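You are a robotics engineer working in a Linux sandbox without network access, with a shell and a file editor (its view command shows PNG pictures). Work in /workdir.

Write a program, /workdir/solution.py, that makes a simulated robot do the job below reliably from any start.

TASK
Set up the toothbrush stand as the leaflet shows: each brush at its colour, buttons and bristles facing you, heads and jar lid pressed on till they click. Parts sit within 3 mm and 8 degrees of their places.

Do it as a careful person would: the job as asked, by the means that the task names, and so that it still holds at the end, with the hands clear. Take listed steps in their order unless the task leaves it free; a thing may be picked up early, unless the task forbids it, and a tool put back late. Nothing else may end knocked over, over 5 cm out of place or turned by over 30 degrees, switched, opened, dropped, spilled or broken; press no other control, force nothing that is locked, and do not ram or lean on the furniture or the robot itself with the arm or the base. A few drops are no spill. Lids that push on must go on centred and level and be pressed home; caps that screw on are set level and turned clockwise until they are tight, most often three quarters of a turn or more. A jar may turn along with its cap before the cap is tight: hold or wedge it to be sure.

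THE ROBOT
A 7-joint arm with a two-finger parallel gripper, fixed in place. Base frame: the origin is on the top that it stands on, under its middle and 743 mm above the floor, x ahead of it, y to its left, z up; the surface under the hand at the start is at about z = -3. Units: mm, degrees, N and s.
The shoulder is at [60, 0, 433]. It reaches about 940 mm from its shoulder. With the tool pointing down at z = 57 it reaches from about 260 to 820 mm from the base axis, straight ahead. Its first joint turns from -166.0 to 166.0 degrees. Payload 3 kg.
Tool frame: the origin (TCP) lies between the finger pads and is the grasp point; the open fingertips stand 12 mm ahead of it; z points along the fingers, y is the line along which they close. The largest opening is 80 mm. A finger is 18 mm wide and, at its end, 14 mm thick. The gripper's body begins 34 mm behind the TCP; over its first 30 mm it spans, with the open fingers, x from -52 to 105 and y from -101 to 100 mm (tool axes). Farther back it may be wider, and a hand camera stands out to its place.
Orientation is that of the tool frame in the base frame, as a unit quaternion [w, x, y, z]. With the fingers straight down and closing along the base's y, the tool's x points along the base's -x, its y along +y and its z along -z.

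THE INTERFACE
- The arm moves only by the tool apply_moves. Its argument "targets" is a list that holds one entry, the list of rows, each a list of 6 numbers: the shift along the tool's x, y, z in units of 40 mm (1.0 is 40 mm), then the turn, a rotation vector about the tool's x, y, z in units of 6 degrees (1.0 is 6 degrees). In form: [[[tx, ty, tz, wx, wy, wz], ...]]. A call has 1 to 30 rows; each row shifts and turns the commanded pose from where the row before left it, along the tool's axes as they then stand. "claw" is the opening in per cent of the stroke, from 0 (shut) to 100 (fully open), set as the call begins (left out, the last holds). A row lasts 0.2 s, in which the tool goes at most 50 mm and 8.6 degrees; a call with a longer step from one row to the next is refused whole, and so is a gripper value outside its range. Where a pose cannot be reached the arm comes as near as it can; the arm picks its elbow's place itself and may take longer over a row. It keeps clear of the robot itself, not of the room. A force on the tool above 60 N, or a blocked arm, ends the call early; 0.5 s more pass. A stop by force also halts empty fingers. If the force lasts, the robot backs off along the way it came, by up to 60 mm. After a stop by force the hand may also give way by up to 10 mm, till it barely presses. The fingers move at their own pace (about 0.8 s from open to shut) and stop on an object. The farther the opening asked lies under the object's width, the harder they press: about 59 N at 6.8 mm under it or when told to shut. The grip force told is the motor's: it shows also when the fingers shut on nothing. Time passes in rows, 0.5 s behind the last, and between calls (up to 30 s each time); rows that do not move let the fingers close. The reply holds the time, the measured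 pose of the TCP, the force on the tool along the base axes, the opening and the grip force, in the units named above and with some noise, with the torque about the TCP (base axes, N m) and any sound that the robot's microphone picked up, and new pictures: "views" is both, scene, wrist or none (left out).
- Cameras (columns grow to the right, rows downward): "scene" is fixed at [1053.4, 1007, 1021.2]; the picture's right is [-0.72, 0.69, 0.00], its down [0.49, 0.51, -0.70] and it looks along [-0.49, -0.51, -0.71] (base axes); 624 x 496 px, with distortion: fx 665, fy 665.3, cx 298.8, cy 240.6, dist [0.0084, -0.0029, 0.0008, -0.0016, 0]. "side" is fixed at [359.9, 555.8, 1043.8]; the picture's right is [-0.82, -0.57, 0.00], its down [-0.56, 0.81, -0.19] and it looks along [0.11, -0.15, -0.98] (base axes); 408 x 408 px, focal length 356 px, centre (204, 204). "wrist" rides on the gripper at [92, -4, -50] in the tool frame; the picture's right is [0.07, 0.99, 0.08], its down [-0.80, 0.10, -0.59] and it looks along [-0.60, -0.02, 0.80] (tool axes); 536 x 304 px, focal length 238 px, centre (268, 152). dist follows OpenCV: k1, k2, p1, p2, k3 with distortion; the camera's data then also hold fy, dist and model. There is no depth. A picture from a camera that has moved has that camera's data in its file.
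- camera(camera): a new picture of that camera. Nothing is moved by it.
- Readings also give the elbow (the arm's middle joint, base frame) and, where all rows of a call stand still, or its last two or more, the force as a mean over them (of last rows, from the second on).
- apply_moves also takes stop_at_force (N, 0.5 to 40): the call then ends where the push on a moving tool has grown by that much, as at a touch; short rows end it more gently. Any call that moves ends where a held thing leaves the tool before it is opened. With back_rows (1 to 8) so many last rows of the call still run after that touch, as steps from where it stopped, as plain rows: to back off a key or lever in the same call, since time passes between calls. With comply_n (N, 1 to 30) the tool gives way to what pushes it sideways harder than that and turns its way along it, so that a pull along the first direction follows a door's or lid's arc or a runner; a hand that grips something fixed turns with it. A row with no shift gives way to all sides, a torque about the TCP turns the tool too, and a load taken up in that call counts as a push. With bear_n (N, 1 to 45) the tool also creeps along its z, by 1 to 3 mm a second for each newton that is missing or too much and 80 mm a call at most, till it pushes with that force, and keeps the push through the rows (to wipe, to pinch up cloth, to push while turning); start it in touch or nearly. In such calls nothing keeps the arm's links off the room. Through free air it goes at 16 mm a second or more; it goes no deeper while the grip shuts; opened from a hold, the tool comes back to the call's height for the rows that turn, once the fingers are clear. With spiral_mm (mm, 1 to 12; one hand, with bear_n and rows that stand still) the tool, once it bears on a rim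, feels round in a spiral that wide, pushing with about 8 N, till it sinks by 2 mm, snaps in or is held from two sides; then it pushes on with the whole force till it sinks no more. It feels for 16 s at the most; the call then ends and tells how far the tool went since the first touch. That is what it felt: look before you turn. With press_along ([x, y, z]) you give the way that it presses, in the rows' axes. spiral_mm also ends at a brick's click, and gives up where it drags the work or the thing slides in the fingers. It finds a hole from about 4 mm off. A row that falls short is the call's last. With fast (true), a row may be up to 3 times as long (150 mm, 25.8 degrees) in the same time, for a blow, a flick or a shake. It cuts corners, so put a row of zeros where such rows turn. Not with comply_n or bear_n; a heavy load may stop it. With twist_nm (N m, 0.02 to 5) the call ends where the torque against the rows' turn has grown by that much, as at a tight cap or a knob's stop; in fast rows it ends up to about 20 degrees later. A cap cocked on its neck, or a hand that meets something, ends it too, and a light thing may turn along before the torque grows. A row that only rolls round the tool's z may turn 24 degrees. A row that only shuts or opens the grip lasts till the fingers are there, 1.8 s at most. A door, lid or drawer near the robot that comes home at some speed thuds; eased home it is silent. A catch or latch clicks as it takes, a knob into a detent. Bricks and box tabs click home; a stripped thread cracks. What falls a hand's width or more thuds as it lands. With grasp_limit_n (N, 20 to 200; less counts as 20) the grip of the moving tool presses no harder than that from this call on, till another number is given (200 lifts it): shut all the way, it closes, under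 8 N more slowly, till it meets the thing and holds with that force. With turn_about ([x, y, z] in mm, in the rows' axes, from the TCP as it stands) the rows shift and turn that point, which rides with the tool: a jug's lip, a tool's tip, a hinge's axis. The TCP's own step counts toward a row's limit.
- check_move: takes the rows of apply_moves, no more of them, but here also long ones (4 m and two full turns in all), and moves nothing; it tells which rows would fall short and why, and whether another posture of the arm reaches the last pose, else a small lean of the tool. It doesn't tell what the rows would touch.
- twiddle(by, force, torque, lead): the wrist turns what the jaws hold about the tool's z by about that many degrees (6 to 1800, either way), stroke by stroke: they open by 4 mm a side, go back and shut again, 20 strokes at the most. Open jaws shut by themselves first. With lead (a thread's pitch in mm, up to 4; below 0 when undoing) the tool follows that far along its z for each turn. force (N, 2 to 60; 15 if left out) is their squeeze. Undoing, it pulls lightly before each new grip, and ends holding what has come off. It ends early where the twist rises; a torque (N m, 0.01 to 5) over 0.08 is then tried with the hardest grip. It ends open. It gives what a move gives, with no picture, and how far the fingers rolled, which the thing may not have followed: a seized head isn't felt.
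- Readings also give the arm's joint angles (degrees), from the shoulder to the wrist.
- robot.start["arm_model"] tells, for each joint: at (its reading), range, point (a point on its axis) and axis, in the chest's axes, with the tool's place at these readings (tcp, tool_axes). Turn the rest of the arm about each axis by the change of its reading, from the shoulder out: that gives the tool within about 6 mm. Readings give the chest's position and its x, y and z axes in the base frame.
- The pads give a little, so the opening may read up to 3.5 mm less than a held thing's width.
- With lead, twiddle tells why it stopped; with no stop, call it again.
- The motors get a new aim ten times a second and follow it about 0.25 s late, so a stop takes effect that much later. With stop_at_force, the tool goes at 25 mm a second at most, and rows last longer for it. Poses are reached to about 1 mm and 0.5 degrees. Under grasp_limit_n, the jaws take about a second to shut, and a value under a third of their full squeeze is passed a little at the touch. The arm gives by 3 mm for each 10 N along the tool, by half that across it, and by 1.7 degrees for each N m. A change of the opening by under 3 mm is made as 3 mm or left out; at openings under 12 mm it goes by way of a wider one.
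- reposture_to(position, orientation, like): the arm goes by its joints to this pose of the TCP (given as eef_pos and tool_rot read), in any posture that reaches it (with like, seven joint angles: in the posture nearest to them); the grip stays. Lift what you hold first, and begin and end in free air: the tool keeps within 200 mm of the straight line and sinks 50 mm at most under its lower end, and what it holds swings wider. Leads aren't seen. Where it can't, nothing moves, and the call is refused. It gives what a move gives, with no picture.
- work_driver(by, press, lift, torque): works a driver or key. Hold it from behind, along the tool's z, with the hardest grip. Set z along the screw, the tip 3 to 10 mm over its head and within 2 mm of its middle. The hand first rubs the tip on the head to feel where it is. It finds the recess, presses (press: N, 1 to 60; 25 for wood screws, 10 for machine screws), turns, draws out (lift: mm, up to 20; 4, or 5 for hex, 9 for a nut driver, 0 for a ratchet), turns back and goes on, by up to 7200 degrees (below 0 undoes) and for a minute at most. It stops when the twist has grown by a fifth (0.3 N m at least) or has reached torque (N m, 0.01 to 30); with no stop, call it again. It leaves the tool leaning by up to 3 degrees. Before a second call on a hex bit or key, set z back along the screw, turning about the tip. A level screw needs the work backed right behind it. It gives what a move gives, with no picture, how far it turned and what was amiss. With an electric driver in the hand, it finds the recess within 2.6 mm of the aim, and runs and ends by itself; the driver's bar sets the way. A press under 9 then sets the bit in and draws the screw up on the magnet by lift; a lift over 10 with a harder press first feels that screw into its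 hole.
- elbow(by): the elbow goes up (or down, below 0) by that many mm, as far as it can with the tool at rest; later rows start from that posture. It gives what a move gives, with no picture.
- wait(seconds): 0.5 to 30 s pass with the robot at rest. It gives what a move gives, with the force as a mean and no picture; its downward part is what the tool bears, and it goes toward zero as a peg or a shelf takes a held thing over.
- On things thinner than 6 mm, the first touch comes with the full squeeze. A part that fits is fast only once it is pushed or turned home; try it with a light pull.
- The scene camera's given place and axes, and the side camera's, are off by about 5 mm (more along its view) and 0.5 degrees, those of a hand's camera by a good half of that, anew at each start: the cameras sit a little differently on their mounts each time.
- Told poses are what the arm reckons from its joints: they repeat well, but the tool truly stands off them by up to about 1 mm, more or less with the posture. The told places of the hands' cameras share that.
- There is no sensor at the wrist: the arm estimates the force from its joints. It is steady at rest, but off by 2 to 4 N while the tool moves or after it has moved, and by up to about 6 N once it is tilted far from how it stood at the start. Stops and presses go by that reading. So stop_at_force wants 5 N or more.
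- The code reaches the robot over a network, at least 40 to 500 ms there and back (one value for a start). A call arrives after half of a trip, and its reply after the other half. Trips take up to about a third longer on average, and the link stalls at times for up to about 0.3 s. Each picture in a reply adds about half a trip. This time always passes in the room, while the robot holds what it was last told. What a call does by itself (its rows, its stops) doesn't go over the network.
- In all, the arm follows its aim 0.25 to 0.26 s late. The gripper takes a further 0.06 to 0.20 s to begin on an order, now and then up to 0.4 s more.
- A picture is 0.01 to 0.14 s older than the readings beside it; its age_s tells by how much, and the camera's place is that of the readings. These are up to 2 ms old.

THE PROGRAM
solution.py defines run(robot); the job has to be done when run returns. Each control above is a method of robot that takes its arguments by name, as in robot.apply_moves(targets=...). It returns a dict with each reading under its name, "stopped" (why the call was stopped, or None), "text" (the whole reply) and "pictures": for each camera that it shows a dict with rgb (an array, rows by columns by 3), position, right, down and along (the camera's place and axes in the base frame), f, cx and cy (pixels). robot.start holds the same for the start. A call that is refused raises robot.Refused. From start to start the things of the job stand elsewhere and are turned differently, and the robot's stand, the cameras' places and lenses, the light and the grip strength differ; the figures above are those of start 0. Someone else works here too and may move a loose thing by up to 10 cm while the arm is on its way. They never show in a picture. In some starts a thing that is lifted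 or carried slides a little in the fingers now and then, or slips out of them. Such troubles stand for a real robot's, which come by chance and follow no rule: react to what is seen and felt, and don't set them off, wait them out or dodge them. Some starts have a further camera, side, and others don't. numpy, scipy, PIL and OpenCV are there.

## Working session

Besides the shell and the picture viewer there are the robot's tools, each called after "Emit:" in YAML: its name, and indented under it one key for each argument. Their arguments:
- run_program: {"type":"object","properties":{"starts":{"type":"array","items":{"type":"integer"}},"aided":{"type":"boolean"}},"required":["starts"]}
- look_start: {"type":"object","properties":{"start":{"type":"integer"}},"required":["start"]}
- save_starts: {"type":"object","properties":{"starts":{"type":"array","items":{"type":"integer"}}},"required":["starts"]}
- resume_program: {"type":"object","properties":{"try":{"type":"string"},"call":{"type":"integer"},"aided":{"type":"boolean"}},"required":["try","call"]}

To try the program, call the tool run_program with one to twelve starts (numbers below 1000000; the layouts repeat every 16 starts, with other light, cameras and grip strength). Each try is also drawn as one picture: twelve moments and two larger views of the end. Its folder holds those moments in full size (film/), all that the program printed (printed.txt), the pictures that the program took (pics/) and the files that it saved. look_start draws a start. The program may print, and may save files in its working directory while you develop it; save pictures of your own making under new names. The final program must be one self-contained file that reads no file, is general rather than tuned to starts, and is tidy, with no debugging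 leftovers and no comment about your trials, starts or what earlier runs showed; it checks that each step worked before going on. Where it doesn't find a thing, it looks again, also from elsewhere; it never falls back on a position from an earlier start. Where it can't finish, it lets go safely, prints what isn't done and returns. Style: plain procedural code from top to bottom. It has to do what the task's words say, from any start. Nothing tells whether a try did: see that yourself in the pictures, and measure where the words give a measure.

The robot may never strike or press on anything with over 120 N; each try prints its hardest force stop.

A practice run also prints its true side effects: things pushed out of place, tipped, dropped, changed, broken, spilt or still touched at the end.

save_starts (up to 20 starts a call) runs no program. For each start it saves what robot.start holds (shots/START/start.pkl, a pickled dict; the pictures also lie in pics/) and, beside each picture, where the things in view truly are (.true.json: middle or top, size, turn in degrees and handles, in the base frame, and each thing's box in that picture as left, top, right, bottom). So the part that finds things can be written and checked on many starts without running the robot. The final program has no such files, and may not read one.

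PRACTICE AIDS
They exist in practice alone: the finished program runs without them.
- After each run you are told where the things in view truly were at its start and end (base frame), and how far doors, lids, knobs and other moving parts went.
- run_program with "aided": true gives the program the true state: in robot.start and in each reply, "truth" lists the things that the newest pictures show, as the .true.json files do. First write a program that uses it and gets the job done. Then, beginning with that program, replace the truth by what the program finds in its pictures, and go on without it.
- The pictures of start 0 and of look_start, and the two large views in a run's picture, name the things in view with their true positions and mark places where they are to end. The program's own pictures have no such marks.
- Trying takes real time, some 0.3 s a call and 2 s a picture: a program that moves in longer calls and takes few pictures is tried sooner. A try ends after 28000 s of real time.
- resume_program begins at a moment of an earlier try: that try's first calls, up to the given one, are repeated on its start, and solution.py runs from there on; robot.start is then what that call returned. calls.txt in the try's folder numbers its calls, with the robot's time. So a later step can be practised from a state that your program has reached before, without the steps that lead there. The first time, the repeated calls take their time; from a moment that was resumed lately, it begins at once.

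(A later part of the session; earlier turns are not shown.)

```bash
cd /workdir && cat src/50_handling.py; cat dev/hook.py dev/drops.py
```

```text
# ---------------------------------------------------------------- picking up

def read_tags(job, rail, view):
    """Notes which way round the rail is and which hole has which colour's tag. Tells whether they could be read."""
    patch = np.array(list(product(range(-9, 10, 3), (TAG_Y - 1.5, TAG_Y + 1.5), [RAIL_TOP])))
    for pose in ways_round(rail, rail["pose"], False):
        pixels = np.array([project(view, carry(pose, (patch + (x, 0, 0)) * job["size"])) for x in HOLES_X])
        match = np.array([pick_out(paint_map(job, view, colour), pixels).mean(axis=1) for colour in BRUSH_COLOURS])
        colours, holes = linear_sum_assignment(match, maximize=True)
        if np.sort(match[colours, holes])[1] > 0.4:
            rail["pose"], job["holes"] = pose, {colour: HOLES_X[hole] for colour, hole in zip(BRUSH_COLOURS, holes)}
            return True
    return False


def confirm(job, part, views):
    """Measures a part again where it is believed to be."""
    trust, pose = measure_again(job, part, views)
    if trust < FOUND:
        raise Trouble(f"the {part['name']} is not where it was")
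    part["pose"] = pose


def size_up(job, part):
    """Looks at a part and its neighbours till its place and its way round are known.

    Gives the last picture, and whether the way round was seen in it.
    """
    views, kind = [], part["kind"] if standing(part) else None
    for turn in (0, 26, -26, 0, 70, -70):
        middle = middle_of(part)
        side = yaw_of(part["pose"]) - 90 if kind in ("handle", "rail") else swing_and_side(job["tool"])[1]
        views.append(look_at(job, middle, side + turn, 38 if kind == "handle" else 13, 230))
        for other in job["parts"]:
            if other is part or not other["placed"] and np.linalg.norm(middle_of(other) - middle) < 170:
                if in_plain_sight(job, other, views[-1]):
                    confirm(job, other if other is part else dict(other), views[-1:])
        if kind == "handle":
            if fit_button(job, part, views[-1]):
                return views[-1], True
            guess_button(job, part, views)
            if fit_button(job, part, views[-1]):
                return views[-1], True
        elif kind != "rail" or read_tags(job, part, views[-1]):
            return views[-1], True
    if kind == "rail":
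        raise Trouble("the rail's colour tags could not be read")
    return views[-1], False


def opening_for(job, part, hold):
    """An opening that shares the free room evenly between the fingers' inner and outer sides."""
    least = width_in(part, hold) + LEAST_PLAY
    room = room_round(finger_shapes(least), part["pose"] @ hold, obstacles(job, [part]))
    return min(80.0, least + np.clip(room - LEAST_PLAY / 2, 0, 12 if standing(part) else 4))


def drawn_back(part, tool, height):
    """A tool pose drawn up between the fingers' planes, till it is so far above a part."""
    way = np.array([0, 0, 1]) - tool[2, 1] * tool[:3, 1]
    return shifted(tool, way / way[2] * (carry(part["pose"], part["cloud"])[:, 2].max() + height - tool[2, 3]))


def arrive(job, goal, gap=None):
    if not travel(job, goal, gap):
        raise Trouble("the arm fell short of its goal")


def shut_on(job, part, width):
    """Closes the fingers on a part; on the soft tube, step by step till they just hold it."""
    limit = GRIPS[part["kind"]][2]
    if part["kind"] == "tube":
        for opening in np.arange(job["gap"] - 3.2, max(width - 12, 2), -3.2):
            if stand_still(job, 3, claw=opening / 0.8, grasp_limit_n=limit)["grip_force"] > 2.2:
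                break
    else:
        stand_still(job, 4, claw=0, grasp_limit_n=limit)
    return job["reply"]["grip_force"] > 2 and max(width - 11, 2) < job["gap"] < width + 4


def pick_up(job, part, hold, view):
    """Grips a part and lifts it clear."""
    arrive(job, drawn_back(part, part["pose"] @ hold, 30), opening_for(job, part, hold))
    close_view = snap(job)
    confirm(job, part, [close_view])
    confirm(job, part, [view, close_view])
    tool = part["pose"] @ hold
    go_straight(job, drawn_back(part, tool, 17))
    if not go_straight(job, tool, 4 if standing(part) else 2, stop_at_force=7) and job["tool"][2, 3] > tool[2, 3] + 3:
        raise Trouble(f"the fingers met something at the {part['name']}")
    if not shut_on(job, part, width_in(part, hold)):
        raise Trouble(f"the fingers missed the {part['name']}")
    part["taken_from"] = part["pose"]
    job.update(held=part, grip=inverse(centred(part, inverse(part["pose"]) @ job["tool"])), least_gap=0.6 * job["gap"])
    go_straight(job, raised(job["tool"], 30), 8)


# ---------------------------------------------------------------- putting in place

# The offsets at which a part is tried while it does not go in. The second lands on the rim, and so finds its height.
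FEELING_STEPS = [(0, 0), (4, 0), (0, 0)] + [carry(frame(yaw=angle), (radius, 0, 0))[:2]
                                            for radius, step in ((1.3, 60), (2.6, 45)) for angle in range(0, 360, step)]


def set_grip(job, pose):
    job["held"]["pose"], job["grip"] = pose, inverse(job["tool"]) @ pose


def measure_grip(job, view):
    """Measures how far the part has slid down in the fingers, and how it sits in them."""
    part = job["held"]
    axes = tool_frame(job["tool"][:3, 3], bearing(job["tool"][:3, 1]) + 90)
    upset = tilt_of(part["taken_from"]) > 3
    slack = np.array([1, 0.5, 1, 0.5, 3 if upset or part["kind"] == "rail" else 0.5, 2 * (LOOKS[part["kind"]][2] > 0)])
    fits = []
    for slide in range(0, 32, 2):
        start = raised(part["pose"], -slide)
        if not slide or width_in(part, inverse(start) @ job["tool"]) > job["gap"] - 1:
            pose, support, _ = fit_outline(job, part, start, [view], slack, axes, (3, 2, 1, 1))
            fits.append((support + 0.07 * (slide == 0), pose))
    slid = most_trusted(fits)[1]
    start = slid if part["pose"][2, 3] - slid[2, 3] > 1.5 else part["pose"]
    pose, support = best_fit(job, part, start, [view], slack * (1, 1, 0.1 + upset, 1, 1, 1), axes)
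    if support > 0.55:
        set_grip(job, pose)


def measure_base(job, base, view):
    """Measures the thing that a part goes on."""
    turn = 0.5 * (base["kind"] in ("stand", "rail"))
    pose, support = best_fit(job, base, base["pose"], [view], (2, 2, 0.15, 0, 0, turn))
    if support < FOUND:
        raise Trouble(f"the {base['name']} is not where it was")
    if base["kind"] == "stand":
        move_stand(job, pose)
    base["pose"] = pose


def settle(job, goal):
    """Goes gently to a pose and makes up what the joints' friction leaves. Tells whether nothing was touched."""
    for _ in range(3):
        if not go_straight(job, goal, 3, stop_at_force=6):
            return False
        if np.hypot(*(goal - job["tool"])[:2, 3]) < 0.4 and np.linalg.norm(turn_of(inverse(goal) @ job["tool"])) < 0.3:
            break
    return True


def lower(job, goal, rim):
    """Lowers the held part towards a pose till it touches, past a rim of that height. Gives the height that is left."""
    part = job["held"]
    tool = goal @ inverse(job["grip"])
    go_straight(job, raised(tool, max(job["tool"][2, 3] - tool[2, 3], rim + 4)), 5)
    if settle(job, raised(tool, rim + 3)):
        go_straight(job, raised(tool, -1 if part["kind"] == "tube" else -8), 1.5, stop_at_force=6)
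    return job["tool"][2, 3] - tool[2, 3]


def press(job, force):
    stand_still(job, 6, bear_n=force, press_along=(-job["tool"][2, :3]).tolist())


def press_till_click(job, clicks):
    """Presses harder and harder till there are more than so many clicks, then eases off."""
    for force in (14, 22, 30, 38, 45):
        if job["clicks"] == clicks:
            press(job, force)
    if job["clicks"] == clicks:
        go_straight(job, raised(job["tool"], -3), 0.5)
    press(job, 3)


def let_go(job):
    """Opens the fingers and draws them up over the part."""
    part, job["held"] = job["held"], None
    stand_still(job, 3, claw=max(opening_for(job, part, inverse(job["grip"])), min(job["gap"] + 8, 80)) / 0.8)
    go_straight(job, drawn_back(part, job["tool"], 30), 12)


def push_on_top(job, part, clicks):
    """Presses a part home with the shut fingertips."""
    side, lean = swing_and_side(job["tool"])[1], np.degrees(np.arcsin(job["tool"][2, 0]))
    tip = tool_frame(carry(part["pose"], (0, 0, part["high"][2])), side, lean) @ frame((np.clip(lean, -9, 9), 0, -12))
    go_straight(job, raised(tip, 20), 5)
    stand_still(job, 4, claw=0)
    go_straight(job, tip, 2, stop_at_force=6)
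    press_till_click(job, clicks)
    go_straight(job, raised(tip, 20), 5)
    stand_still(job, 3, claw=60)


def put_down(job, goal):
    """Carries the held part to a pose on the table or a board and sets it down by feel."""
    arrive(job, raised(goal, 36) @ inverse(job["grip"]))
    measure_grip(job, snap(job))
    lower(job, goal, 11)
    let_go(job)


def put_in(job, part, turn):
    """Carries the held part to its seat, lowers it in by feel, presses it home where it has to click, and lets go."""
    depth, clicks = GRIPS[part["kind"]][3] * job["size"], job["clicks"]
    must_click = part["kind"] in ("head", "lid")
    arrive(job, raised(seat_of(job, part) @ frame(yaw=turn), depth + TRAVEL_ROOM) @ inverse(job["grip"]))
    for number, aside in enumerate(FEELING_STEPS):
        if number in (0, 2):
            view = snap(job)
            measure_grip(job, view)
            measure_base(job, job["things"][part["base"]], view)
        height = lower(job, shifted(seat_of(job, part) @ frame(yaw=turn), (*aside, 0)), depth)
        if height < depth - (2.5 if part["kind"] != "lid" else 1.2) and number != 1:
            break
        if height > depth + 1.5:
            set_grip(job, raised(part["pose"], depth - height))
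        go_straight(job, raised(job["tool"], 4 + depth * (number < 2)), 5)
    else:
        raise Trouble(f"the {part['name']} did not go in")
    if must_click:
        press_till_click(job, clicks)
    elif height > 2 and part["kind"] != "tube":
        press(job, 12)
        press(job, 3)
    part["pose"] = seat_of(job, part) @ frame(yaw=turn)
    let_go(job)
    if must_click and job["clicks"] == clicks:
        push_on_top(job, part, clicks)
        if job["clicks"] == clicks:
            raise Trouble(f"the {part['name']} did not click")


def check_fit(job, part):
    """Makes sure by a picture that a part sits in its seat and faces the right way."""
    if part["kind"] != "handle":
        confirm(job, part, [snap(job)])
    elif not size_up(job, part)[1]:
        part["pose"] = frame(part["pose"][:3, 3], yaw_of(seat_of(job, part)))
    miss = inverse(seat_of(job, part)) @ part["pose"]
    turned = min(abs(wrap(yaw_of(miss) - turn)) for turn in free_turns(part))
    if part["kind"] in ("handle", "tube") and turned > (4 if part["tries"] < 3 else 7):
        part["placed"] = False
        raise Trouble(f"the {part['name']} is turned by {turned:.0f} degrees")
    if not at_seat(job, part):
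        raise Trouble(f"the {part['name']} is off its seat")


# ================= dev hook
import pickle as _pk, time as _tm, traceback as _tb, copy as _cp
np.set_printoptions(precision=2,suppress=True,linewidth=220)
_L=[]; _V=[]; _T={}; _J=[None]; _N=[0]; _D=[0]; _S=[]; _TX=[]
_TN={'rail':'white brush rail','cup':'teal rinsing cup','tube':'pink toothpaste tube','timer':'orange sand timer','jar':'white floss pick jar','lid':'bamboo jar lid','stand':'toothbrush stand'}
for _c in BRUSH_COLOURS:
    for _k in ('handle','head'): _TN[f'{_c} {_k}']=f'{_c} toothbrush {_k}'
def _f(a):
    if isinstance(a,dict): return a.get('name') or ('v%s'%a.get('n') if 'rgb' in a else 'job')
    if isinstance(a,np.ndarray) and a.shape==(4,4):
        if a[2,2]<-0.3: sw,sd=swing_and_side(a); return 'T[%.1f %.1f %.1f s%.1f l%.1f]'%(*a[:3,3],sd,np.degrees(np.linalg.norm(sw)))
        return 'P[%.1f %.1f %.1f y%.1f t%.1f]'%(*a[:3,3],yaw_of(a),tilt_of(a))
    if isinstance(a,(list,tuple)): return '('+' '.join(_f(x) for x in a[:7])+')'
    if isinstance(a,(float,np.floating)): return '%.2f'%a
    return str(a)[:60]
def _log(s): _L.append('%4d %s%s'%(_N[0],'  '*_D[0],s))
def _tr(n):
    t=_T.get(_TN.get(n)); return '' if not t else ' TRUE[%g %g %g y%g t%g]'%(*t['centre'][:2],t['foot_top_z'][0],t['yaw'],t.get('tilt',0))
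def _state(job):
    s={k:_cp.deepcopy(v) for k,v in job.items() if k not in ('robot','things','hand','held','reply','parts','views','floor','inland','spots')}
    s.update({k:job[k] for k in ('floor','inland','spots') if k in job}); s['reply']={k:v for k,v in job['reply'].items() if k not in('pictures','truth')}; _J[0]=job
    s['held']=job['held'] and job['held']['name']
    s['things']={n:{k:_cp.deepcopy(v) for k,v in t.items() if k not in (('cloud','samples','views') if n=='leaflet' else ('cloud','samples','shape','low','high','middle','views'))} for n,t in job['things'].items()}
    return s
def _wrap(name,quiet=False):
    fn=globals().get(name)
    if fn is None: return
    def w(*a,**k):
        _log(name+' '+' '.join(_f(x) for x in a[1:])+(' '+_f(a[1]['pose']) if len(a)>1 and isinstance(a[1],dict) and 'name' in a[1] else '')); at=len(_L); _D[0]+=1; t=_tm.process_time()
        if name in('pick_up','put_in','make_move','plan','take_stock','put_down'): _S.append((name,_f(a[1]) if len(a)>1 else '',_N[0],_state(a[0])))
        try: r=fn(*a,**k)
        except Exception as e: _log('!! '+repr(e)); raise
        finally: _D[0]-=1
        tail=' -> '+_f(r)+(' '+_f(a[1]['pose'])+_tr(a[1]['name']) if len(a)>1 and isinstance(a[1],dict) and 'name' in a[1] and not quiet else '')+(' %.0fs'%(_tm.process_time()-t) if _tm.process_time()-t>2 else '')
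        if at==len(_L): _L[-1]+=tail
        else: _log('/'+name+tail)
        return r
    globals()[name]=w
class _R:
    def __init__(s,r): s._r=r; s.start=r.start; s.Refused=r.Refused
    def __getattr__(s,n):
        def call(**k):
            r=getattr(s._r,n)(**k); _N[0]+=1
            for t in r.get('truth') or []: _T[t['name']]=t
            snd=[l for l in r['text'].split('\n') if any(x in l for x in ('sound','click','snap','thud','heard','spiral','felt','sank'))]
            _log('. %s n%d %s p%s F%s gap%.1f g%.0f %s %s'%(n[:5],len(k.get('targets',[[]])[0]),' '.join(f'{a}={_f(b)}' for a,b in k.items() if a!='targets'),np.array(r['eef_pos']),np.array(r['ft_force']),r['finger_gap'],r['grip_force'],(r['stopped'] or '')[:46],' '.join(snd))+(' q%s'%np.round(r['joint angles']).astype(int) if 'views' in k else ''))
            if r['stopped'] and 'as much as' not in r['stopped']: _TX.append(r['text'])
            return r
        return call
_snap=snap
def snap(job,*a,**k):
    v=_snap(job,*a,**k); v['n']=len(_V); _V.append((v,_state(job),dict(_T),_N[0])); _L[-1]+=' =v%d'%v['n']; return v
for _n in 'survey_stand survey next_part find_again plan size_up pick_up put_in fit_button put_down take_stock check_fit push_on_top aside_move back_off measure_grip lower'.split(): _wrap(_n)
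_best_fit=best_fit
def best_fit(job,thing,pose,views,*a,**k):
    r=_best_fit(job,thing,pose,views,*a,**k)
    if len(views)<3: _log('fit %s %s %s -> %s %.2f%s'%(thing['name'],_f(views),_f(pose),_f(r[0]),r[1],_tr(thing['name'])))
    return r
_search=search
def search(job,part,views,*a,**k):
    r=_search(job,part,views,*a,**k); _log('search %s %d views %s -> %s%s'%(part['name'],len(views),_f(a[1:]),_f(r),_tr(part['name']))); return r
_measure_again=measure_again
def measure_again(job,part,views):
    r=_measure_again(job,part,views)
    if len(views)>2 or r[0]<.6: _log('again %s %s -> %s%s'%(part['name'],_f(views),_f(r),_tr(part['name'])))
    return r
def _judge():
    job=_J[0]; t=_T.get(_TN['stand'])
    if not t or not job or not job['holes']: return
    def tp(n): t=_T[_TN[n]]; return frame((*t['centre'][:2],t['foot_top_z'][0]),t['yaw'])
    for n in _TN: job['things'][n]['pose']=tp(n)
    bad=[]; w=np.zeros(4)
    for p in job['parts']:
        m=inverse(seat_of(job,p))@p['pose']
        e=np.array([np.hypot(m[0,3],m[1,3]+2.2*(p['kind']=='head')),abs(m[2,3]),min(abs(wrap(yaw_of(m)-x)) for x in free_turns(p))*(len(free_turns(p))<3),_T[_TN[p['name']]].get('tilt',0)]); w=np.maximum(w,e)
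        if (e>(2.5,1.6,5,3)).any(): bad.append('%s %s'%(p['name'],e.round(1)))
    print('WORST xy,z,yaw,tilt',w.round(1),*bad)
_run=run
def run(robot):
    for t in robot.start.get('truth') or []: _T[t['name']]=t
    try: _run(_R(robot))
    except Exception: print(_tb.format_exc()[-200:]); _log(_tb.format_exc())
    open('texts.txt','w').write('\n\n'.join(_TX))
    open('log.txt','w').write('\n'.join(_L)+'\n')
    _pk.dump(dict(start=robot.start,states=_S,views=[({k:v[k] for k in ('rgb','told','on_hand','pose','tool','gap','focal','centre','n')},s,t,n) for v,s,t,n in _V]),open('rec.pkl','wb'))
    _judge()
    print('calls',_N[0],'pics',len(_V),'cpu',round(_tm.process_time()))


_follow=follow; _DR={}
def follow(job,path,**o):
    if not _DR:
        rng=np.random.default_rng(int(abs(np.sum(job['robot'].start['pictures']['scene']['position']))*10)+_SEED)
        _DR['rng']=rng
        for k in rng.choice(_KINDS,_COUNT,replace=False): _DR[k.rstrip('2')+('2' if k.rstrip('2') in _DR else '')]=rng.uniform(.15,.95)
    p=job['held']; k=p and next((k for k in (p['kind'],p['kind']+'2') if k in _DR),None)
    if k and p['tries']==1 and np.linalg.norm(path[-1][:2,3]-job['tool'][:2,3])>90 and (len(left_of_step(job))==1 or p['kind'] not in('handle','head') or _DR['rng'].random()<.4):
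        n=max(int(len(path)*_DR.pop(k))-1,1); _follow(job,path[:n],**o); print('DROP',p['name'],p['pose'][:3,3].round())
        _follow(job,path[n:n+2],claw=min(100,(job['gap']+14)/.8)); stand_still(job,3)
    return _follow(job,path,**o)
_SEED=0; _COUNT=3; _KINDS='rail handle handle2 head head2 cup tube timer jar lid'.split()
```

```bash
cd /workdir && cat src/30_vision.py src/35_find.py
```

```text
# ---------------------------------------------------------------- pictures

def new_view(job, picture, on_hand):
    told = np.eye(4)
    told[:3] = np.column_stack([picture[key] for key in ("right", "down", "along", "position")])
    return {"rgb": np.ascontiguousarray(picture["rgb"], np.uint8), "told": told, "on_hand": on_hand,
            "pose": told @ job["camera_error"] if on_hand else told, "tool": job["tool"], "gap": job["gap"],
            "focal": np.array([picture["f"], picture.get("fy", picture["f"])]),
            "centre": np.array([picture["cx"], picture["cy"]]) - 0.5}


def snap(job, camera="wrist"):
    """A picture with the arm at rest."""
    reply = stand_still(job, views=camera)
    return new_view(job, reply["pictures"][camera], camera == "wrist")


def project(view, points):
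    local = (points - view["pose"][:3, 3]) @ view["pose"][:3, :3]
    return local[..., :2] / np.maximum(local[..., 2:], 1e-3) * view["focal"] + view["centre"]


def rays_of(view, pixels):
    """Directions of pixels in the camera's own frame."""
    return unit(np.insert((pixels - view["centre"]) / view["focal"], 2, 1, axis=-1))


def pick_out(image, pixels, smooth=cv2.INTER_LINEAR):
    """An image's values at pixels of any array shape; zero outside it."""
    flat = np.clip(pixels, -9, 9999).reshape(-1, 2).astype(np.float32)
    padded = np.pad(flat, ((0, 1024 - len(flat) % 1024), (0, 0))).reshape(-1, 1024, 2)
    values = cv2.remap(image, padded, None, smooth)
    return values.reshape(-1, *image.shape[2:])[:len(flat)].reshape(pixels.shape[:-1] + image.shape[2:])


def open_pixels(view):
    """1 where the picture shows the room, 0 at its border and where the fingers are."""
    if "open" not in view:
        view["open"] = np.pad(np.ones(np.subtract(view["rgb"].shape[:2], 6), np.float32), 3)
        for piece in finger_shapes(view["gap"]) if view["on_hand"] else ():
            corners = np.vstack([loop_of(piece, z, 50)[0] for z in piece["levels"][:, 0]])
            hull = cv2.convexHull(project(view, carry(view["tool"], corners)).round().astype(np.int32))
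            cv2.fillConvexPoly(view["open"], hull, 0)
            cv2.polylines(view["open"], [hull], True, 0, 7)
    return view["open"]


def view_pose(job, target, side, slant, distance, roll):
    """The tool pose from which the hand camera sees a point clear of the fingers, rolled about the line of sight."""
    sight = job["mount"][:3, :3] @ unit(np.array([0, -0.12, 1]))
    tool = tool_frame((0, 0, 0), side, np.degrees(np.arccos(sight[2])) - slant) @ small_move(np.r_[0, 0, 0, roll * sight])
    return shifted(tool, target - carry(tool, job["mount"][:3, 3] + distance * sight))


def table_grid(middle, reach, z, spacing):
    steps = np.arange(-reach, reach + 0.1, spacing)
    return np.stack(np.meshgrid(middle[0] + steps, middle[1] + steps, z), -1)[:, :, 0]


# ---------------------------------------------------------------- calibrating the hand camera

def matched_features(views):
    """Features that two pictures share: the pictures' numbers and the two directions of sight."""
    sift = cv2.SIFT_create(contrastThreshold=0.015, enable_precise_upscale=True)
    for view in views:
        if "features" not in view:
            mask = cv2.erode(open_pixels(view), np.ones((15, 15))).astype(np.uint8)
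            spots, looks = sift.detectAndCompute(cv2.cvtColor(view["rgb"], cv2.COLOR_RGB2GRAY), mask)
            view["features"] = rays_of(view, np.reshape([spot.pt for spot in spots], (-1, 2))), looks
    pairs, rays = [], []
    for (i, (rays_i, looks_i)), (j, (rays_j, looks_j)) in combinations(enumerate(v["features"] for v in views), 2):
        if min(len(rays_i), len(rays_j)) > 2:
            for best, second in cv2.BFMatcher().knnMatch(looks_i, looks_j, k=2):
                if best.distance < 0.75 * second.distance:
                    pairs.append((i, j))
                    rays.append((rays_i[best.queryIdx], rays_j[best.trainIdx]))
    return np.reshape(pairs, (-1, 2)).astype(int), np.reshape(rays, (-1, 2, 3))


def crossings(cameras, pairs, rays):
    """For pairs of sight lines: the angle by which they miss each other, where they meet, and how steeply."""
    a, b = (np.einsum("nij,nj->ni", cameras[pairs[:, k], :3, :3], rays[:, k]) for k in (0, 1))
    origin = cameras[pairs[:, 0], :3, 3]
    base = cameras[pairs[:, 1], :3, 3] - origin
    normal = np.cross(a, b)
    miss = (normal * base).sum(1) / np.sqrt((np.cross(a, base) ** 2 + np.cross(b, base) ** 2).sum(1) + 1e-9)
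    along = (np.cross(base, b) * normal).sum(1) / ((normal ** 2).sum(1) + 1e-9)
    return miss, origin + along[:, None] * a, np.linalg.norm(normal, axis=1) * np.sign(along)


def fingertip_edges(views, mount):
    """Where the edges of the open fingers' black tips are in the pictures: points, pixels and normals."""
    grey = np.log(np.mean([view["rgb"] for view in views], axis=(0, 3), dtype=np.float32) + 5)
    camera = dict(views[0], pose=mount)
    steps, found = np.arange(-9, 9.01, 0.1), []
    for side, (point, outward) in product((-1, 1), FINGERTIP_EDGES):
        point, outward = np.multiply(point, (1, side, 1)), np.multiply(outward, (1, side, 1))
        edge = project(camera, point + np.outer(np.linspace(-3, 3, 9), np.cross(outward, (1, 0, 0))))
        normal = unit(edge[-1] - edge[0])[::-1] * (1, -1)
        normal *= np.sign(normal @ (project(camera, point + outward) - edge[4]))
        profile = pick_out(grey, edge[:, None] + np.outer(steps, normal), cv2.INTER_CUBIC).mean(axis=0)
        rise = profile[10:] - profile[:-10]
        if rise.max() > 0.12:
            found.append((point, edge[4] + steps[5 + rise.argmax()] * normal, normal))
    return found


def calibrate(job, views):
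    """Finds how the hand camera truly sits and corrects the views. Gives the features' places."""
    pairs, rays = matched_features(views)
    told = np.array([view["told"] for view in views])
    focal = views[0]["focal"][0]
    likely = np.tile([0.4, 0.4, 0.4, 0.06, 0.06, 0.06], (len(views) + 1, 1))
    likely[0] = 3, 3, 4, 0.4, 0.4, 0.4

    def cameras(errors):
        mount, *arm = (small_move(e) for e in errors.reshape(-1, 6) * likely[:len(errors) // 6])
        return told @ mount @ (np.array(arm) if arm else np.eye(4))

    def mount(errors):
        return job["mount"] @ small_move(errors[:6] * likely[0])

    def misfit(errors, used, noise, tips):
        miss = crossings(cameras(errors), pairs[used], rays[used])[0] * focal / noise
        camera = dict(views[0], pose=mount(errors))
        beside = [(project(camera, point) - pixel) @ normal for point, pixel, normal in tips]
        return np.r_[np.sign(miss) * np.sqrt(np.log1p(miss ** 2)), 6 * np.arcsinh(beside), errors]

    errors, tips = np.zeros(6), []
    for limit, noise, size in ((8, 1.5, 6), (3, 0.5, 6), (1.5, 0.3, likely.size)):
        used = np.abs(crossings(cameras(errors), pairs, rays)[0]) * focal < limit
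        errors = np.pad(errors, (0, size - len(errors)))
        errors = least_squares(misfit, errors, args=(used, noise, tips), max_nfev=20).x
        tips = fingertip_edges(views, mount(errors))
    job["camera_error"] = small_move(errors[:6] * likely[0])
    for view, pose in zip(views, cameras(errors)):
        view["pose"] = pose
        view.pop("open", None)
    miss, places, steepness = crossings(cameras(errors), pairs, rays)
    return places[(np.abs(miss) * focal < 0.7) & (steepness > 0.15)]


# ---------------------------------------------------------------- measuring by outlines

def hidden(things, points, eye):
    """Which points lie behind one of the things."""
    behind = np.zeros(len(points), bool)
    for thing in things:
        to_local = inverse(thing["pose"])
        start = carry(to_local, points)
        way = carry(to_local, eye) - start
        length, way = np.linalg.norm(way, axis=1), unit(way) + 1e-9
        walls = np.stack([(thing["low"] - start) / way, (thing["high"] - start) / way])
        enter, leave = np.maximum(walls.min(0).max(1), 0.6), np.minimum(walls.max(0).min(1), length)
        through = np.flatnonzero((enter < leave) & ~behind)
        if len(through):
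            depth = enter[through, None] + np.outer((leave - enter)[through], np.linspace(0, 1, 28) ** 1.5)
            samples = start[through, None] + depth[..., None] * way[through, None]
            behind[through] = distance_to(thing["shape"], samples).min(axis=1) < -0.25
    return behind


def others(job, *things):
    """The things with known places, apart from these."""
    names = [thing["name"] for thing in things]
    return [t for name, t in job["things"].items() if name not in names and t["pose"] is not None]


def nearest_edges(view, pixels, normals, reach):
    """How far along each normal the most likely edge lies, and how clear it is (0 to 1)."""
    steps = np.arange(-reach - 1, reach + 1.01, 0.25)
    across = pixels[:, None] + normals[:, None] * steps[:, None]
    along = (normals[:, ::-1] * (0.8, -0.8))[:, None]
    image = view["rgb"].astype(np.float32)
    profile = sum(pick_out(image, across + k * along, cv2.INTER_CUBIC) for k in (-1, 0, 1)) / 3
    slope = np.linalg.norm(profile[:, 4:] - profile[:, :-4], axis=2)
    before, here, after = slope[:, :-2], slope[:, 1:-1], slope[:, 2:]
    peak = here * ((here > before) & (here >= after))
    offset = steps[3:-3] + 0.125 * (before - after) / np.minimum(before - 2 * here + after, -1e-6) * (peak > 0)
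    best = np.arange(len(pixels)), (np.minimum(peak, 50) * np.exp(-1.4 * (offset / reach) ** 2)).argmax(axis=1)
    return offset[best], np.clip((peak[best] - 5) / 20, 0, 1)


def fit_outline(job, thing, pose, views, slack, axes=None, reaches=(3, 2, 1.5, 1, 1)):
    """Moves a pose till the thing's outline lies on the pictures' edges.

    `slack` is the likely error of the pose along and about `axes`, then of the size in per cent.
    Gives the pose, the share of the outline that met an edge, and the size factor.
    """
    axes = frame(pose[:3, 3]) if axes is None else axes
    slack = np.maximum(np.pad(np.array(slack, float), (0, 7 - len(slack))), 1e-3)
    change, support = np.zeros(7), 0.0

    def moved(by):
        return axes @ small_move(by) @ inverse(axes) @ pose

    def drawn(view, points, by):
        return project(view, carry(moved(by), points * (1 + by[6] / 100)))

    for number, reach in enumerate(reaches):
        if number % 2 == 0:
            outlines = [(view, *visible_outline(job, thing, moved(change), view)) for view in views]
            outlines = [outline for outline in outlines if len(outline[1]) > 5]
            if not outlines:
                return pose, 0.0, 1.0
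        effects, offsets, weights = [], [], []
        for view, points, directions in outlines:
            pixels = drawn(view, points, change)
            normals = unit(drawn(view, points + 0.1 * directions, change) - pixels)[:, ::-1] * (1, -1)
            offset, weight = nearest_edges(view, pixels, normals, reach)
            effects.append(np.column_stack([((drawn(view, points, change + nudge) - pixels) * normals).sum(1) * 100
                                            for nudge in np.eye(7) / 100]))
            offsets.append(offset)
            weights.append(weight)
        effect, offset, weight = np.vstack(effects), np.concatenate(offsets), np.concatenate(weights)
        step = np.zeros(7)
        for _ in range(6):
            trust = weight / (1 + ((offset - effect @ step) / (0.35 * reach)) ** 2)
            step = np.linalg.solve(effect.T @ (effect * trust[:, None]) + np.diag(slack ** -2),
                                   effect.T @ (trust * offset) - change / slack ** 2)
        change += step
        support = np.mean(np.minimum(3 * weight, 1) * (np.abs(offset - effect @ step) < 0.7))
    return moved(change), support, 1 + change[6] / 100


def best_fit(job, thing, pose, views, slack, axes=None):
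    """Fits an outline to near edges and, if that is poor, to farther ones. Gives the pose and its support."""
    fits = []
    for first in ((), (6, 4), (12, 9, 6, 4)):
        fits.append(fit_outline(job, thing, pose, views, slack, axes, first + (3, 2, 1.5, 1, 1))[:2])
        if fits[-1][1] > SURE:
            break
    return max(fits, key=lambda fit: fit[1] + 0.04 * (fit is fits[0]))


def visible_outline(job, thing, pose, view):
    """The part of a thing's outline that a picture can show, in the thing's own frame."""
    eye = view["pose"][:3, 3]
    pixel = np.linalg.norm(carry(pose, thing["middle"]) - eye) / view["focal"][0]
    points, directions = outline_of(thing["shape"], carry(inverse(pose), eye), max(1.0, 2 * pixel))
    placed = carry(pose, points)
    shown = pick_out(open_pixels(view), project(view, placed)) > 0.99
    shown[shown] = ~hidden(others(job, thing) + [dict(thing, pose=pose)], placed[shown], eye)
    return points[shown], directions[shown]


# ---------------------------------------------------------------- finding by colour and shape

# Each paint's hue, saturation and brightness against the stand's grey, as (none, full, full, none).
PAINTS = {
    "red": ((-22, -12, 17, 25), (0.42, 0.58, 1, 2), (0.08, 0.2, 9, 10)),
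    "yellow": ((30, 38, 58, 68), (0.52, 0.74, 1, 2), (0.1, 0.25, 9, 10)),
    "green": ((68, 85, 145, 160), (0.2, 0.36, 1, 2), (0.08, 0.2, 9, 10)),
    "blue": ((200, 210, 240, 255), (0.26, 0.42, 1, 2), (0.08, 0.2, 9, 10)),
    "teal": ((145, 160, 195, 205), (0.3, 0.48, 1, 2), (0.04, 0.1, 9, 10)),
    "pink": ((-52, -38, -4, 5), (0.2, 0.3, 0.56, 0.68), (0.15, 0.3, 9, 10)),
    "orange": ((8, 15, 31, 38), (0.46, 0.62, 1, 2), (0.25, 0.55, 9, 10)),
    "bamboo": ((14, 24, 46, 56), (0.18, 0.3, 0.58, 0.7), (0.2, 0.45, 9, 10)),
    "white": ((-99, -98, 398, 399), (-2, -1, 0.15, 0.28), (0.4, 0.85, 9, 10)),
}
# For each kind: the height and radius of its clearest patch of colour, and the turn after which it looks the same.
LOOKS = {"rail": (15, 20, 360), "handle": (95, 11, 0), "head": (14, 5, 360), "cup": (50, 24, 0),
         "tube": (55, 12, 180), "timer": (65, 11, 0), "jar": (32, 20, 0), "lid": (13, 19, 0)}


def paint_map(job, view, paint):
    """How well each pixel matches a paint, from 0 to 1."""
    if paint not in view:
        grey = job["grey"]["wrist" if view["on_hand"] else "scene"]
        hue, saturation, brightness = cv2.split(cv2.cvtColor(np.float32(view["rgb"] / grey), cv2.COLOR_RGB2HSV))
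        values = (hue + 70) % 360 - 70, saturation, brightness
        view[paint] = np.float32(np.prod([np.interp(v, limits, (0, 1, 1, 0))
                                          for v, limits in zip(values, PAINTS[paint])], axis=0))
    return view[paint]


def stand_grey(job, views):
    """The colour of the stand's plate, which shows a camera's colour cast."""
    points = np.array([(x, y, PLATE_TOP) for x in range(-90, 91, 6) for y in range(10, 61, 10)]) * job["size"]
    points = carry(job["things"]["stand"]["pose"], points)
    colours = np.vstack([pick_out(view["rgb"], project(view, points)) for view in views])
    return np.median(colours[colours.min(axis=1) > 0], axis=0)


def free_pixels(view, things, part=None, place=None):
    """The open pixels of a picture, less those that these things cover.

    Given a part and its place, a thing of another colour covers it only with what is in front of that place.
    """
    free, eye = open_pixels(view).copy(), view["pose"][:3, 3]
    for thing in things:
        points = carry(thing["pose"], thing["cloud"])
        points = points[(points - eye) @ view["pose"][:3, 2] > 20]
        if part and (thing["colour"] != part["colour"] or thing["name"] == part["base"]):
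            points = points[((points - place) @ unit(eye - place) > 0) & (points[:, 2] > place[2] - 25)]
        if len(points) and thing["name"] != "robot":
            hull = cv2.convexHull(project(view, points).round().astype(np.int32))
            cv2.fillConvexPoly(free, hull, 0)
            cv2.polylines(free, [hull], True, 0, 3)
    return free


def paint_judge(job, part, views, near):
    """A function that rates poses near a place: the part's colours must fill its outline and end there."""
    layers = []
    for view in views:
        if pick_out(open_pixels(view), project(view, near + np.array(list(product((-20, 20), repeat=3))))).any():
            free = free_pixels(view, others(job, part, job["things"]["stand"]), part, near)
            layers.append((view, np.dstack([free * paint_map(job, view, paint) for paint in (part["colour"], "white")] + [free])))
    points, normals, paints = part["samples"]
    own, white = paints == "own", paints == "white"

    def rate(poses):
        poses = np.array(poses)
        placed, turned = carry_all(poses, points), normals @ poses[:, :3, :3].transpose(0, 2, 1)
        sums = np.zeros((4, len(poses)))
        for view, layer in layers:
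            to_eye = view["pose"][:3, 3] - placed
            pixel = np.linalg.norm(view["pose"][:3, 3] - near) / view["focal"][0]
            facing = (unit(to_eye) * turned).sum(axis=2)
            inner = pick_out(layer, project(view, placed)) * np.maximum(facing, 0)[..., None]
            outer = pick_out(layer, project(view, placed + (2 + 1.5 * pixel) * turned)[:, own])
            outer *= np.maximum(0.35 - np.abs(facing[:, own]), 0)[..., None]
            sums += np.array([np.where(white, inner[..., 1], inner[..., 0]).sum(1), inner[..., 2].sum(1),
                              outer[..., 0].sum(1), outer[..., 2].sum(1)]) / max(pixel, 1)
        return sums[0] / (sums[1] + 0.02 * len(points)) - 0.6 * sums[2] / (sums[3] + 0.1)

    return rate


def climb(rate, pose, spread, axes):
    """The best-rated pose near this one, by a shrinking random search along and about `axes`."""
    dice, best = np.random.default_rng(0), np.zeros(6)
    for shrink in (1, 0.6, 0.35, 0.2):
        steps = np.vstack([best, best + shrink * dice.normal(size=(70, 6)) * spread])
        poses = [axes @ small_move(step) @ inverse(axes) @ pose for step in steps]
        rates = rate(poses)
        best = steps[rates.argmax()]
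    return poses[rates.argmax()]


def edge_field(views, grid, known=()):
    """The edges that the pictures agree on in a level plane, as doubled directions."""
    field, seen = 0, 0
    for view in views:
        pixels = project(view, grid)
        flat = cv2.GaussianBlur(np.log(pick_out(view["rgb"], pixels) + np.float32(20)), None, 0.7)
        shown = cv2.erode(pick_out(free_pixels(view, known), pixels), np.ones((5, 5)))
        doubled = ((cv2.Sobel(flat, -1, 1, 0) + 1j * cv2.Sobel(flat, -1, 0, 1)) ** 2).sum(axis=2)
        field, seen = field + shown * doubled / (np.abs(doubled) + 0.1), seen + shown
    field /= seen + 0.15 * len(views)
    return cv2.GaussianBlur(np.dstack([field.real, field.imag]).astype(np.float32), None, 1.0)


def match_from_above(views, shape, middle, reach, floor, known=()):
    """The upright pose at which a flat shape's top edges match the pictures best, and how well."""
    spacing, top = 2.5, shape[0]["levels"][-1, 0]
    grid = table_grid(middle, reach + 165, floor + top, spacing)
    field = edge_field(views, grid, known)
    points, outward = (np.vstack(column) for column in zip(*(loop_of(piece, top, spacing) for piece in shape)))
    half = int(np.linalg.norm(points[:, :2], axis=1).max() / spacing) + 2
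    best = (-1.0, None)
    for yaw in range(0, 360, 3) if shape[0]["levels"][0, 2] else (0,):
        pattern = np.zeros((2 * half + 1, 2 * half + 1, 2), np.float32)
        column, row = (carry(frame(yaw=yaw), points)[:, :2] / spacing + half).round().astype(int).T
        doubled = 2 * np.radians(bearing(outward) + yaw)
        np.add.at(pattern, (row, column), np.column_stack([np.cos(doubled), np.sin(doubled)]) / len(points))
        _, match, _, (column, row) = cv2.minMaxLoc(cv2.matchTemplate(field, pattern, cv2.TM_CCORR))
        if match > best[0]:
            best = match, frame((*grid[row + half, column + half, :2], floor), yaw)
    return best[1], best[0]


def colour_patches(job, part, views, middle, reach, heights):
    """Places at some heights where the pictures agree on a patch of the part's colour, the clearest first."""
    spacing = 3.0
    grid = np.array([table_grid(middle, reach, z, spacing) for z in heights])
    known = [thing for thing in others(job, part) if thing["kind"] != "stand" or part["colour"] == "white"]
    total = 0
    for view in views:
        free = free_pixels(view, known)
        total = total + pick_out(np.dstack([free * paint_map(job, view, part["colour"]), free]), project(view, grid))
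    blur = 0.6 * LOOKS[part["kind"]][1] / spacing
    standing_out = np.array([cv2.GaussianBlur(share, None, blur) - 0.8 * cv2.GaussianBlur(share, None, 3 * blur)
                             for share in total[..., 0] / (total[..., 1] + 0.1 * len(views))])
    peaks = (standing_out == maximum_filter(standing_out, 7)) & (standing_out > 0.04)
    return grid[peaks][np.argsort(-standing_out[peaks])[:5]]


def top_pieces(part):
    return [piece for piece in part["shape"] if piece["levels"][-1, 0] > part["high"][2] - 1]


def standing_guesses(job, part, views, middle, reach):
    """Groups of likely poses of a part that stands on a board or the table, and how rough they are."""
    height, _, period = LOOKS[part["kind"]]
    height *= job["size"]
    for floor in (job["table"] + BOARD_TOP * job["size"], job["table"]):
        if part["kind"] in ("rail", "lid", "cup", "jar"):
            pose = match_from_above(views, top_pieces(part), middle, reach, floor, others(job, part))[0]
            for yaw in (0, 180) if period else (0,):
                yield [pose @ frame(yaw=yaw)], None
        if part["kind"] not in ("rail", "lid"):
            for patch in colour_patches(job, part, views, middle, reach, [floor + height]):
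                yield [frame(patch - (0, 0, height), yaw) for yaw in range(0, period or 1, 15)], (3, 3, 0, 0, 0, 8)


def fallen_guesses(job, part, views, middle, reach):
    """Groups of likely poses of a part that may lie or lean on anything, and how rough they are."""
    period = LOOKS[part["kind"]][2]
    if part["kind"] not in ("rail", "lid"):
        levels = np.percentile(part["samples"][0][:, 2], (12, 50, 88))
        patches = colour_patches(job, part, views, middle, reach, job["table"] + np.array([5, 13, 21, 29, 38, 50, 65]))
        for tilts, patch in product(((78, 90, 102), (0, 20, 40, 60)), patches[:4]):
            ways = product(range(0, 360, 10), tilts, levels, range(0, period or 1, 90))
            yield [frame(patch, heading, tilt) @ frame((0, 0, -z), yaw) for heading, tilt, z, yaw in ways], (6, 6, 4, 5, 5, 6)
    if part["kind"] in ("rail", "lid", "cup", "jar"):
        for height in (10, 0, 5, 16, 22, 28):
            known = others(job, part, job["things"]["stand"] if height > 12 else part)
            yield [match_from_above(views, top_pieces(part), middle, reach, job["table"] + height, known)[0]], None


def ways_round(part, pose, flips):
    """The poses in which a part fills about the same room: spun, and if wanted end over end."""
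    spins = {"rail": (0, 180), "head": range(0, 360, 45), "tube": range(0, 180, 45)}.get(part["kind"], (0,))
    levels = part["samples"][0][:, 2]
    ends = [pose, pose @ frame((0, 0, levels.min() + levels.max()), roll=180)]
    return [end @ frame(yaw=spin) for end in ends[:1 + (flips and part["kind"] not in ("rail", "lid"))] for spin in spins]


def measure(job, part, views, poses, spread, slack, expected=False):
    """Refines the best of some poses by colour, then by outline. Gives its trust (0 to 1) and the pose.

    Where the part is expected, its colour counts for less, as it may be in the hand's shadow.
    """
    rate = paint_judge(job, part, views, carry_all(np.array(poses), part["middle"][None]).mean(axis=(0, 1)))
    rates = rate(poses)
    pose = poses[rates.argmax()]
    if rates.max() < 0.05 and not expected:
        return 0.0, pose
    if spread:
        pose = climb(rate, pose, spread, frame(carry(pose, part["middle"])))
    pose, support = best_fit(job, part, pose, views, slack, frame(carry(pose, part["middle"])))
    clear = 0.22 if part["colour"] == "white" else 0.35
    return support * np.interp(rate([pose])[0], (0, clear, 1), (0.65 * expected, 0.88, 1.1)), pose


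def most_trusted(found):
    return max(found, key=lambda entry: entry[0])


def resting(job, part, trust, pose):
    """Lowers the trust in a pose that hangs in the air."""
    gap = room_round(part["shape"], pose, obstacles(job, [part]), above_floor(job, carry(pose, part["cloud"])).min())
    return trust * np.interp(gap, (2.5, 6), (1, 0.75)), pose


def search(job, part, views, middle, reach, fallen=False):
    """The most trusted pose of a part within `reach` of a place: its trust and the pose."""
    slack = (3, 3, 3, 4, 4, 6) if fallen else (3, 3, 1, 0, 0, 6)
    best = (0.0, None)
    for poses, spread in (fallen_guesses if fallen else standing_guesses)(job, part, views, middle, reach):
        found = measure(job, part, views, poses, spread, slack)
        if fallen and found[0] > max(0.3, best[0] - 0.15):
            found = most_trusted(resting(job, part, *measure(job, part, views, [pose], None, slack))
                                 for pose in ways_round(part, found[1], True))
        best = most_trusted([best, found])
        if best[0] > SURE + 0.1 * fallen:
            break
    return best


def guess_button(job, handle, views):
    """Turns a handle's pose till its pale button is where the pictures show it, or else where they could not look."""
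    angles = np.arange(-180, 180)
    outward = np.column_stack([np.sin(np.radians(angles)), -np.cos(np.radians(angles)), 0 * angles])
    local = (13.6 * outward + np.outer(np.arange(48, 82, 3), (0, 0, 1))[:, None]) * job["size"]
    points, outward = carry(handle["pose"], local), outward @ handle["pose"][:3, :3].T
    votes, weights = np.zeros(360), np.zeros(360)
    for view in views:
        eye, pixels = view["pose"][:3, 3], project(view, points)
        to_eye = unit(eye - points)
        across = to_eye - (to_eye @ handle["pose"][:3, 2])[..., None] * handle["pose"][:3, 2]
        weight = np.maximum((unit(across) * outward).sum(axis=2) - 0.5, 0) * pick_out(open_pixels(view), pixels)
        weight *= ~hidden(others(job, handle), points.reshape(-1, 3), eye).reshape(weight.shape)
        weight *= np.maximum(np.linalg.norm(across, axis=2) - 0.25, 0) * 250 / np.linalg.norm(eye - points[0, 0])
        if (weight > 0).mean() > 0.1:
            colours = pick_out(view["rgb"], pixels) / job["grey"]["wrist"]
            saturation = 1 - colours.min(axis=2) / (colours.max(axis=2) + 0.01)
            paleness = np.interp(saturation / np.percentile(saturation[weight > 0], 75), (0.5, 0.9), (1, -1))
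            votes += (weight * paleness).mean(axis=0)
            weights += weight.mean(axis=0)
    apart = np.abs(wrap(angles[:, None] - angles))
    nearness = np.clip((24 - apart) / 8, 0, 1) + 0.04 * np.maximum(1 - apart / 120, 0)
    handle["pose"] = handle["pose"] @ frame(yaw=angles[(nearness @ (votes / (weights + 0.004))).argmax()])


def fit_button(job, handle, view):
    """Turns a handle's pose till the button's outline lies on the picture's edges. Tells whether it is seen well."""
    eye = view["pose"][:3, 3]
    button = new_thing("button", resized(BUTTON, job["size"]))
    support, pose = most_trusted(fit_outline(job, button, handle["pose"] @ frame(yaw=yaw), [view], (0, 0, 1, 0, 0, 6),
                                             handle["pose"], (2, 1.5, 1, 1))[1::-1] for yaw in (0, -12, 12))
    aside = abs(wrap(bearing(carry(inverse(pose), eye)) + 90))
    if support < 0.65 or aside > 50 or hidden(others(job, handle), carry(pose, button["cloud"]), eye).mean() > 0.4:
        return False
    handle["pose"] = handle["pose"] @ frame(yaw=yaw_of(inverse(handle["pose"]) @ pose))
    return aside < 35
```

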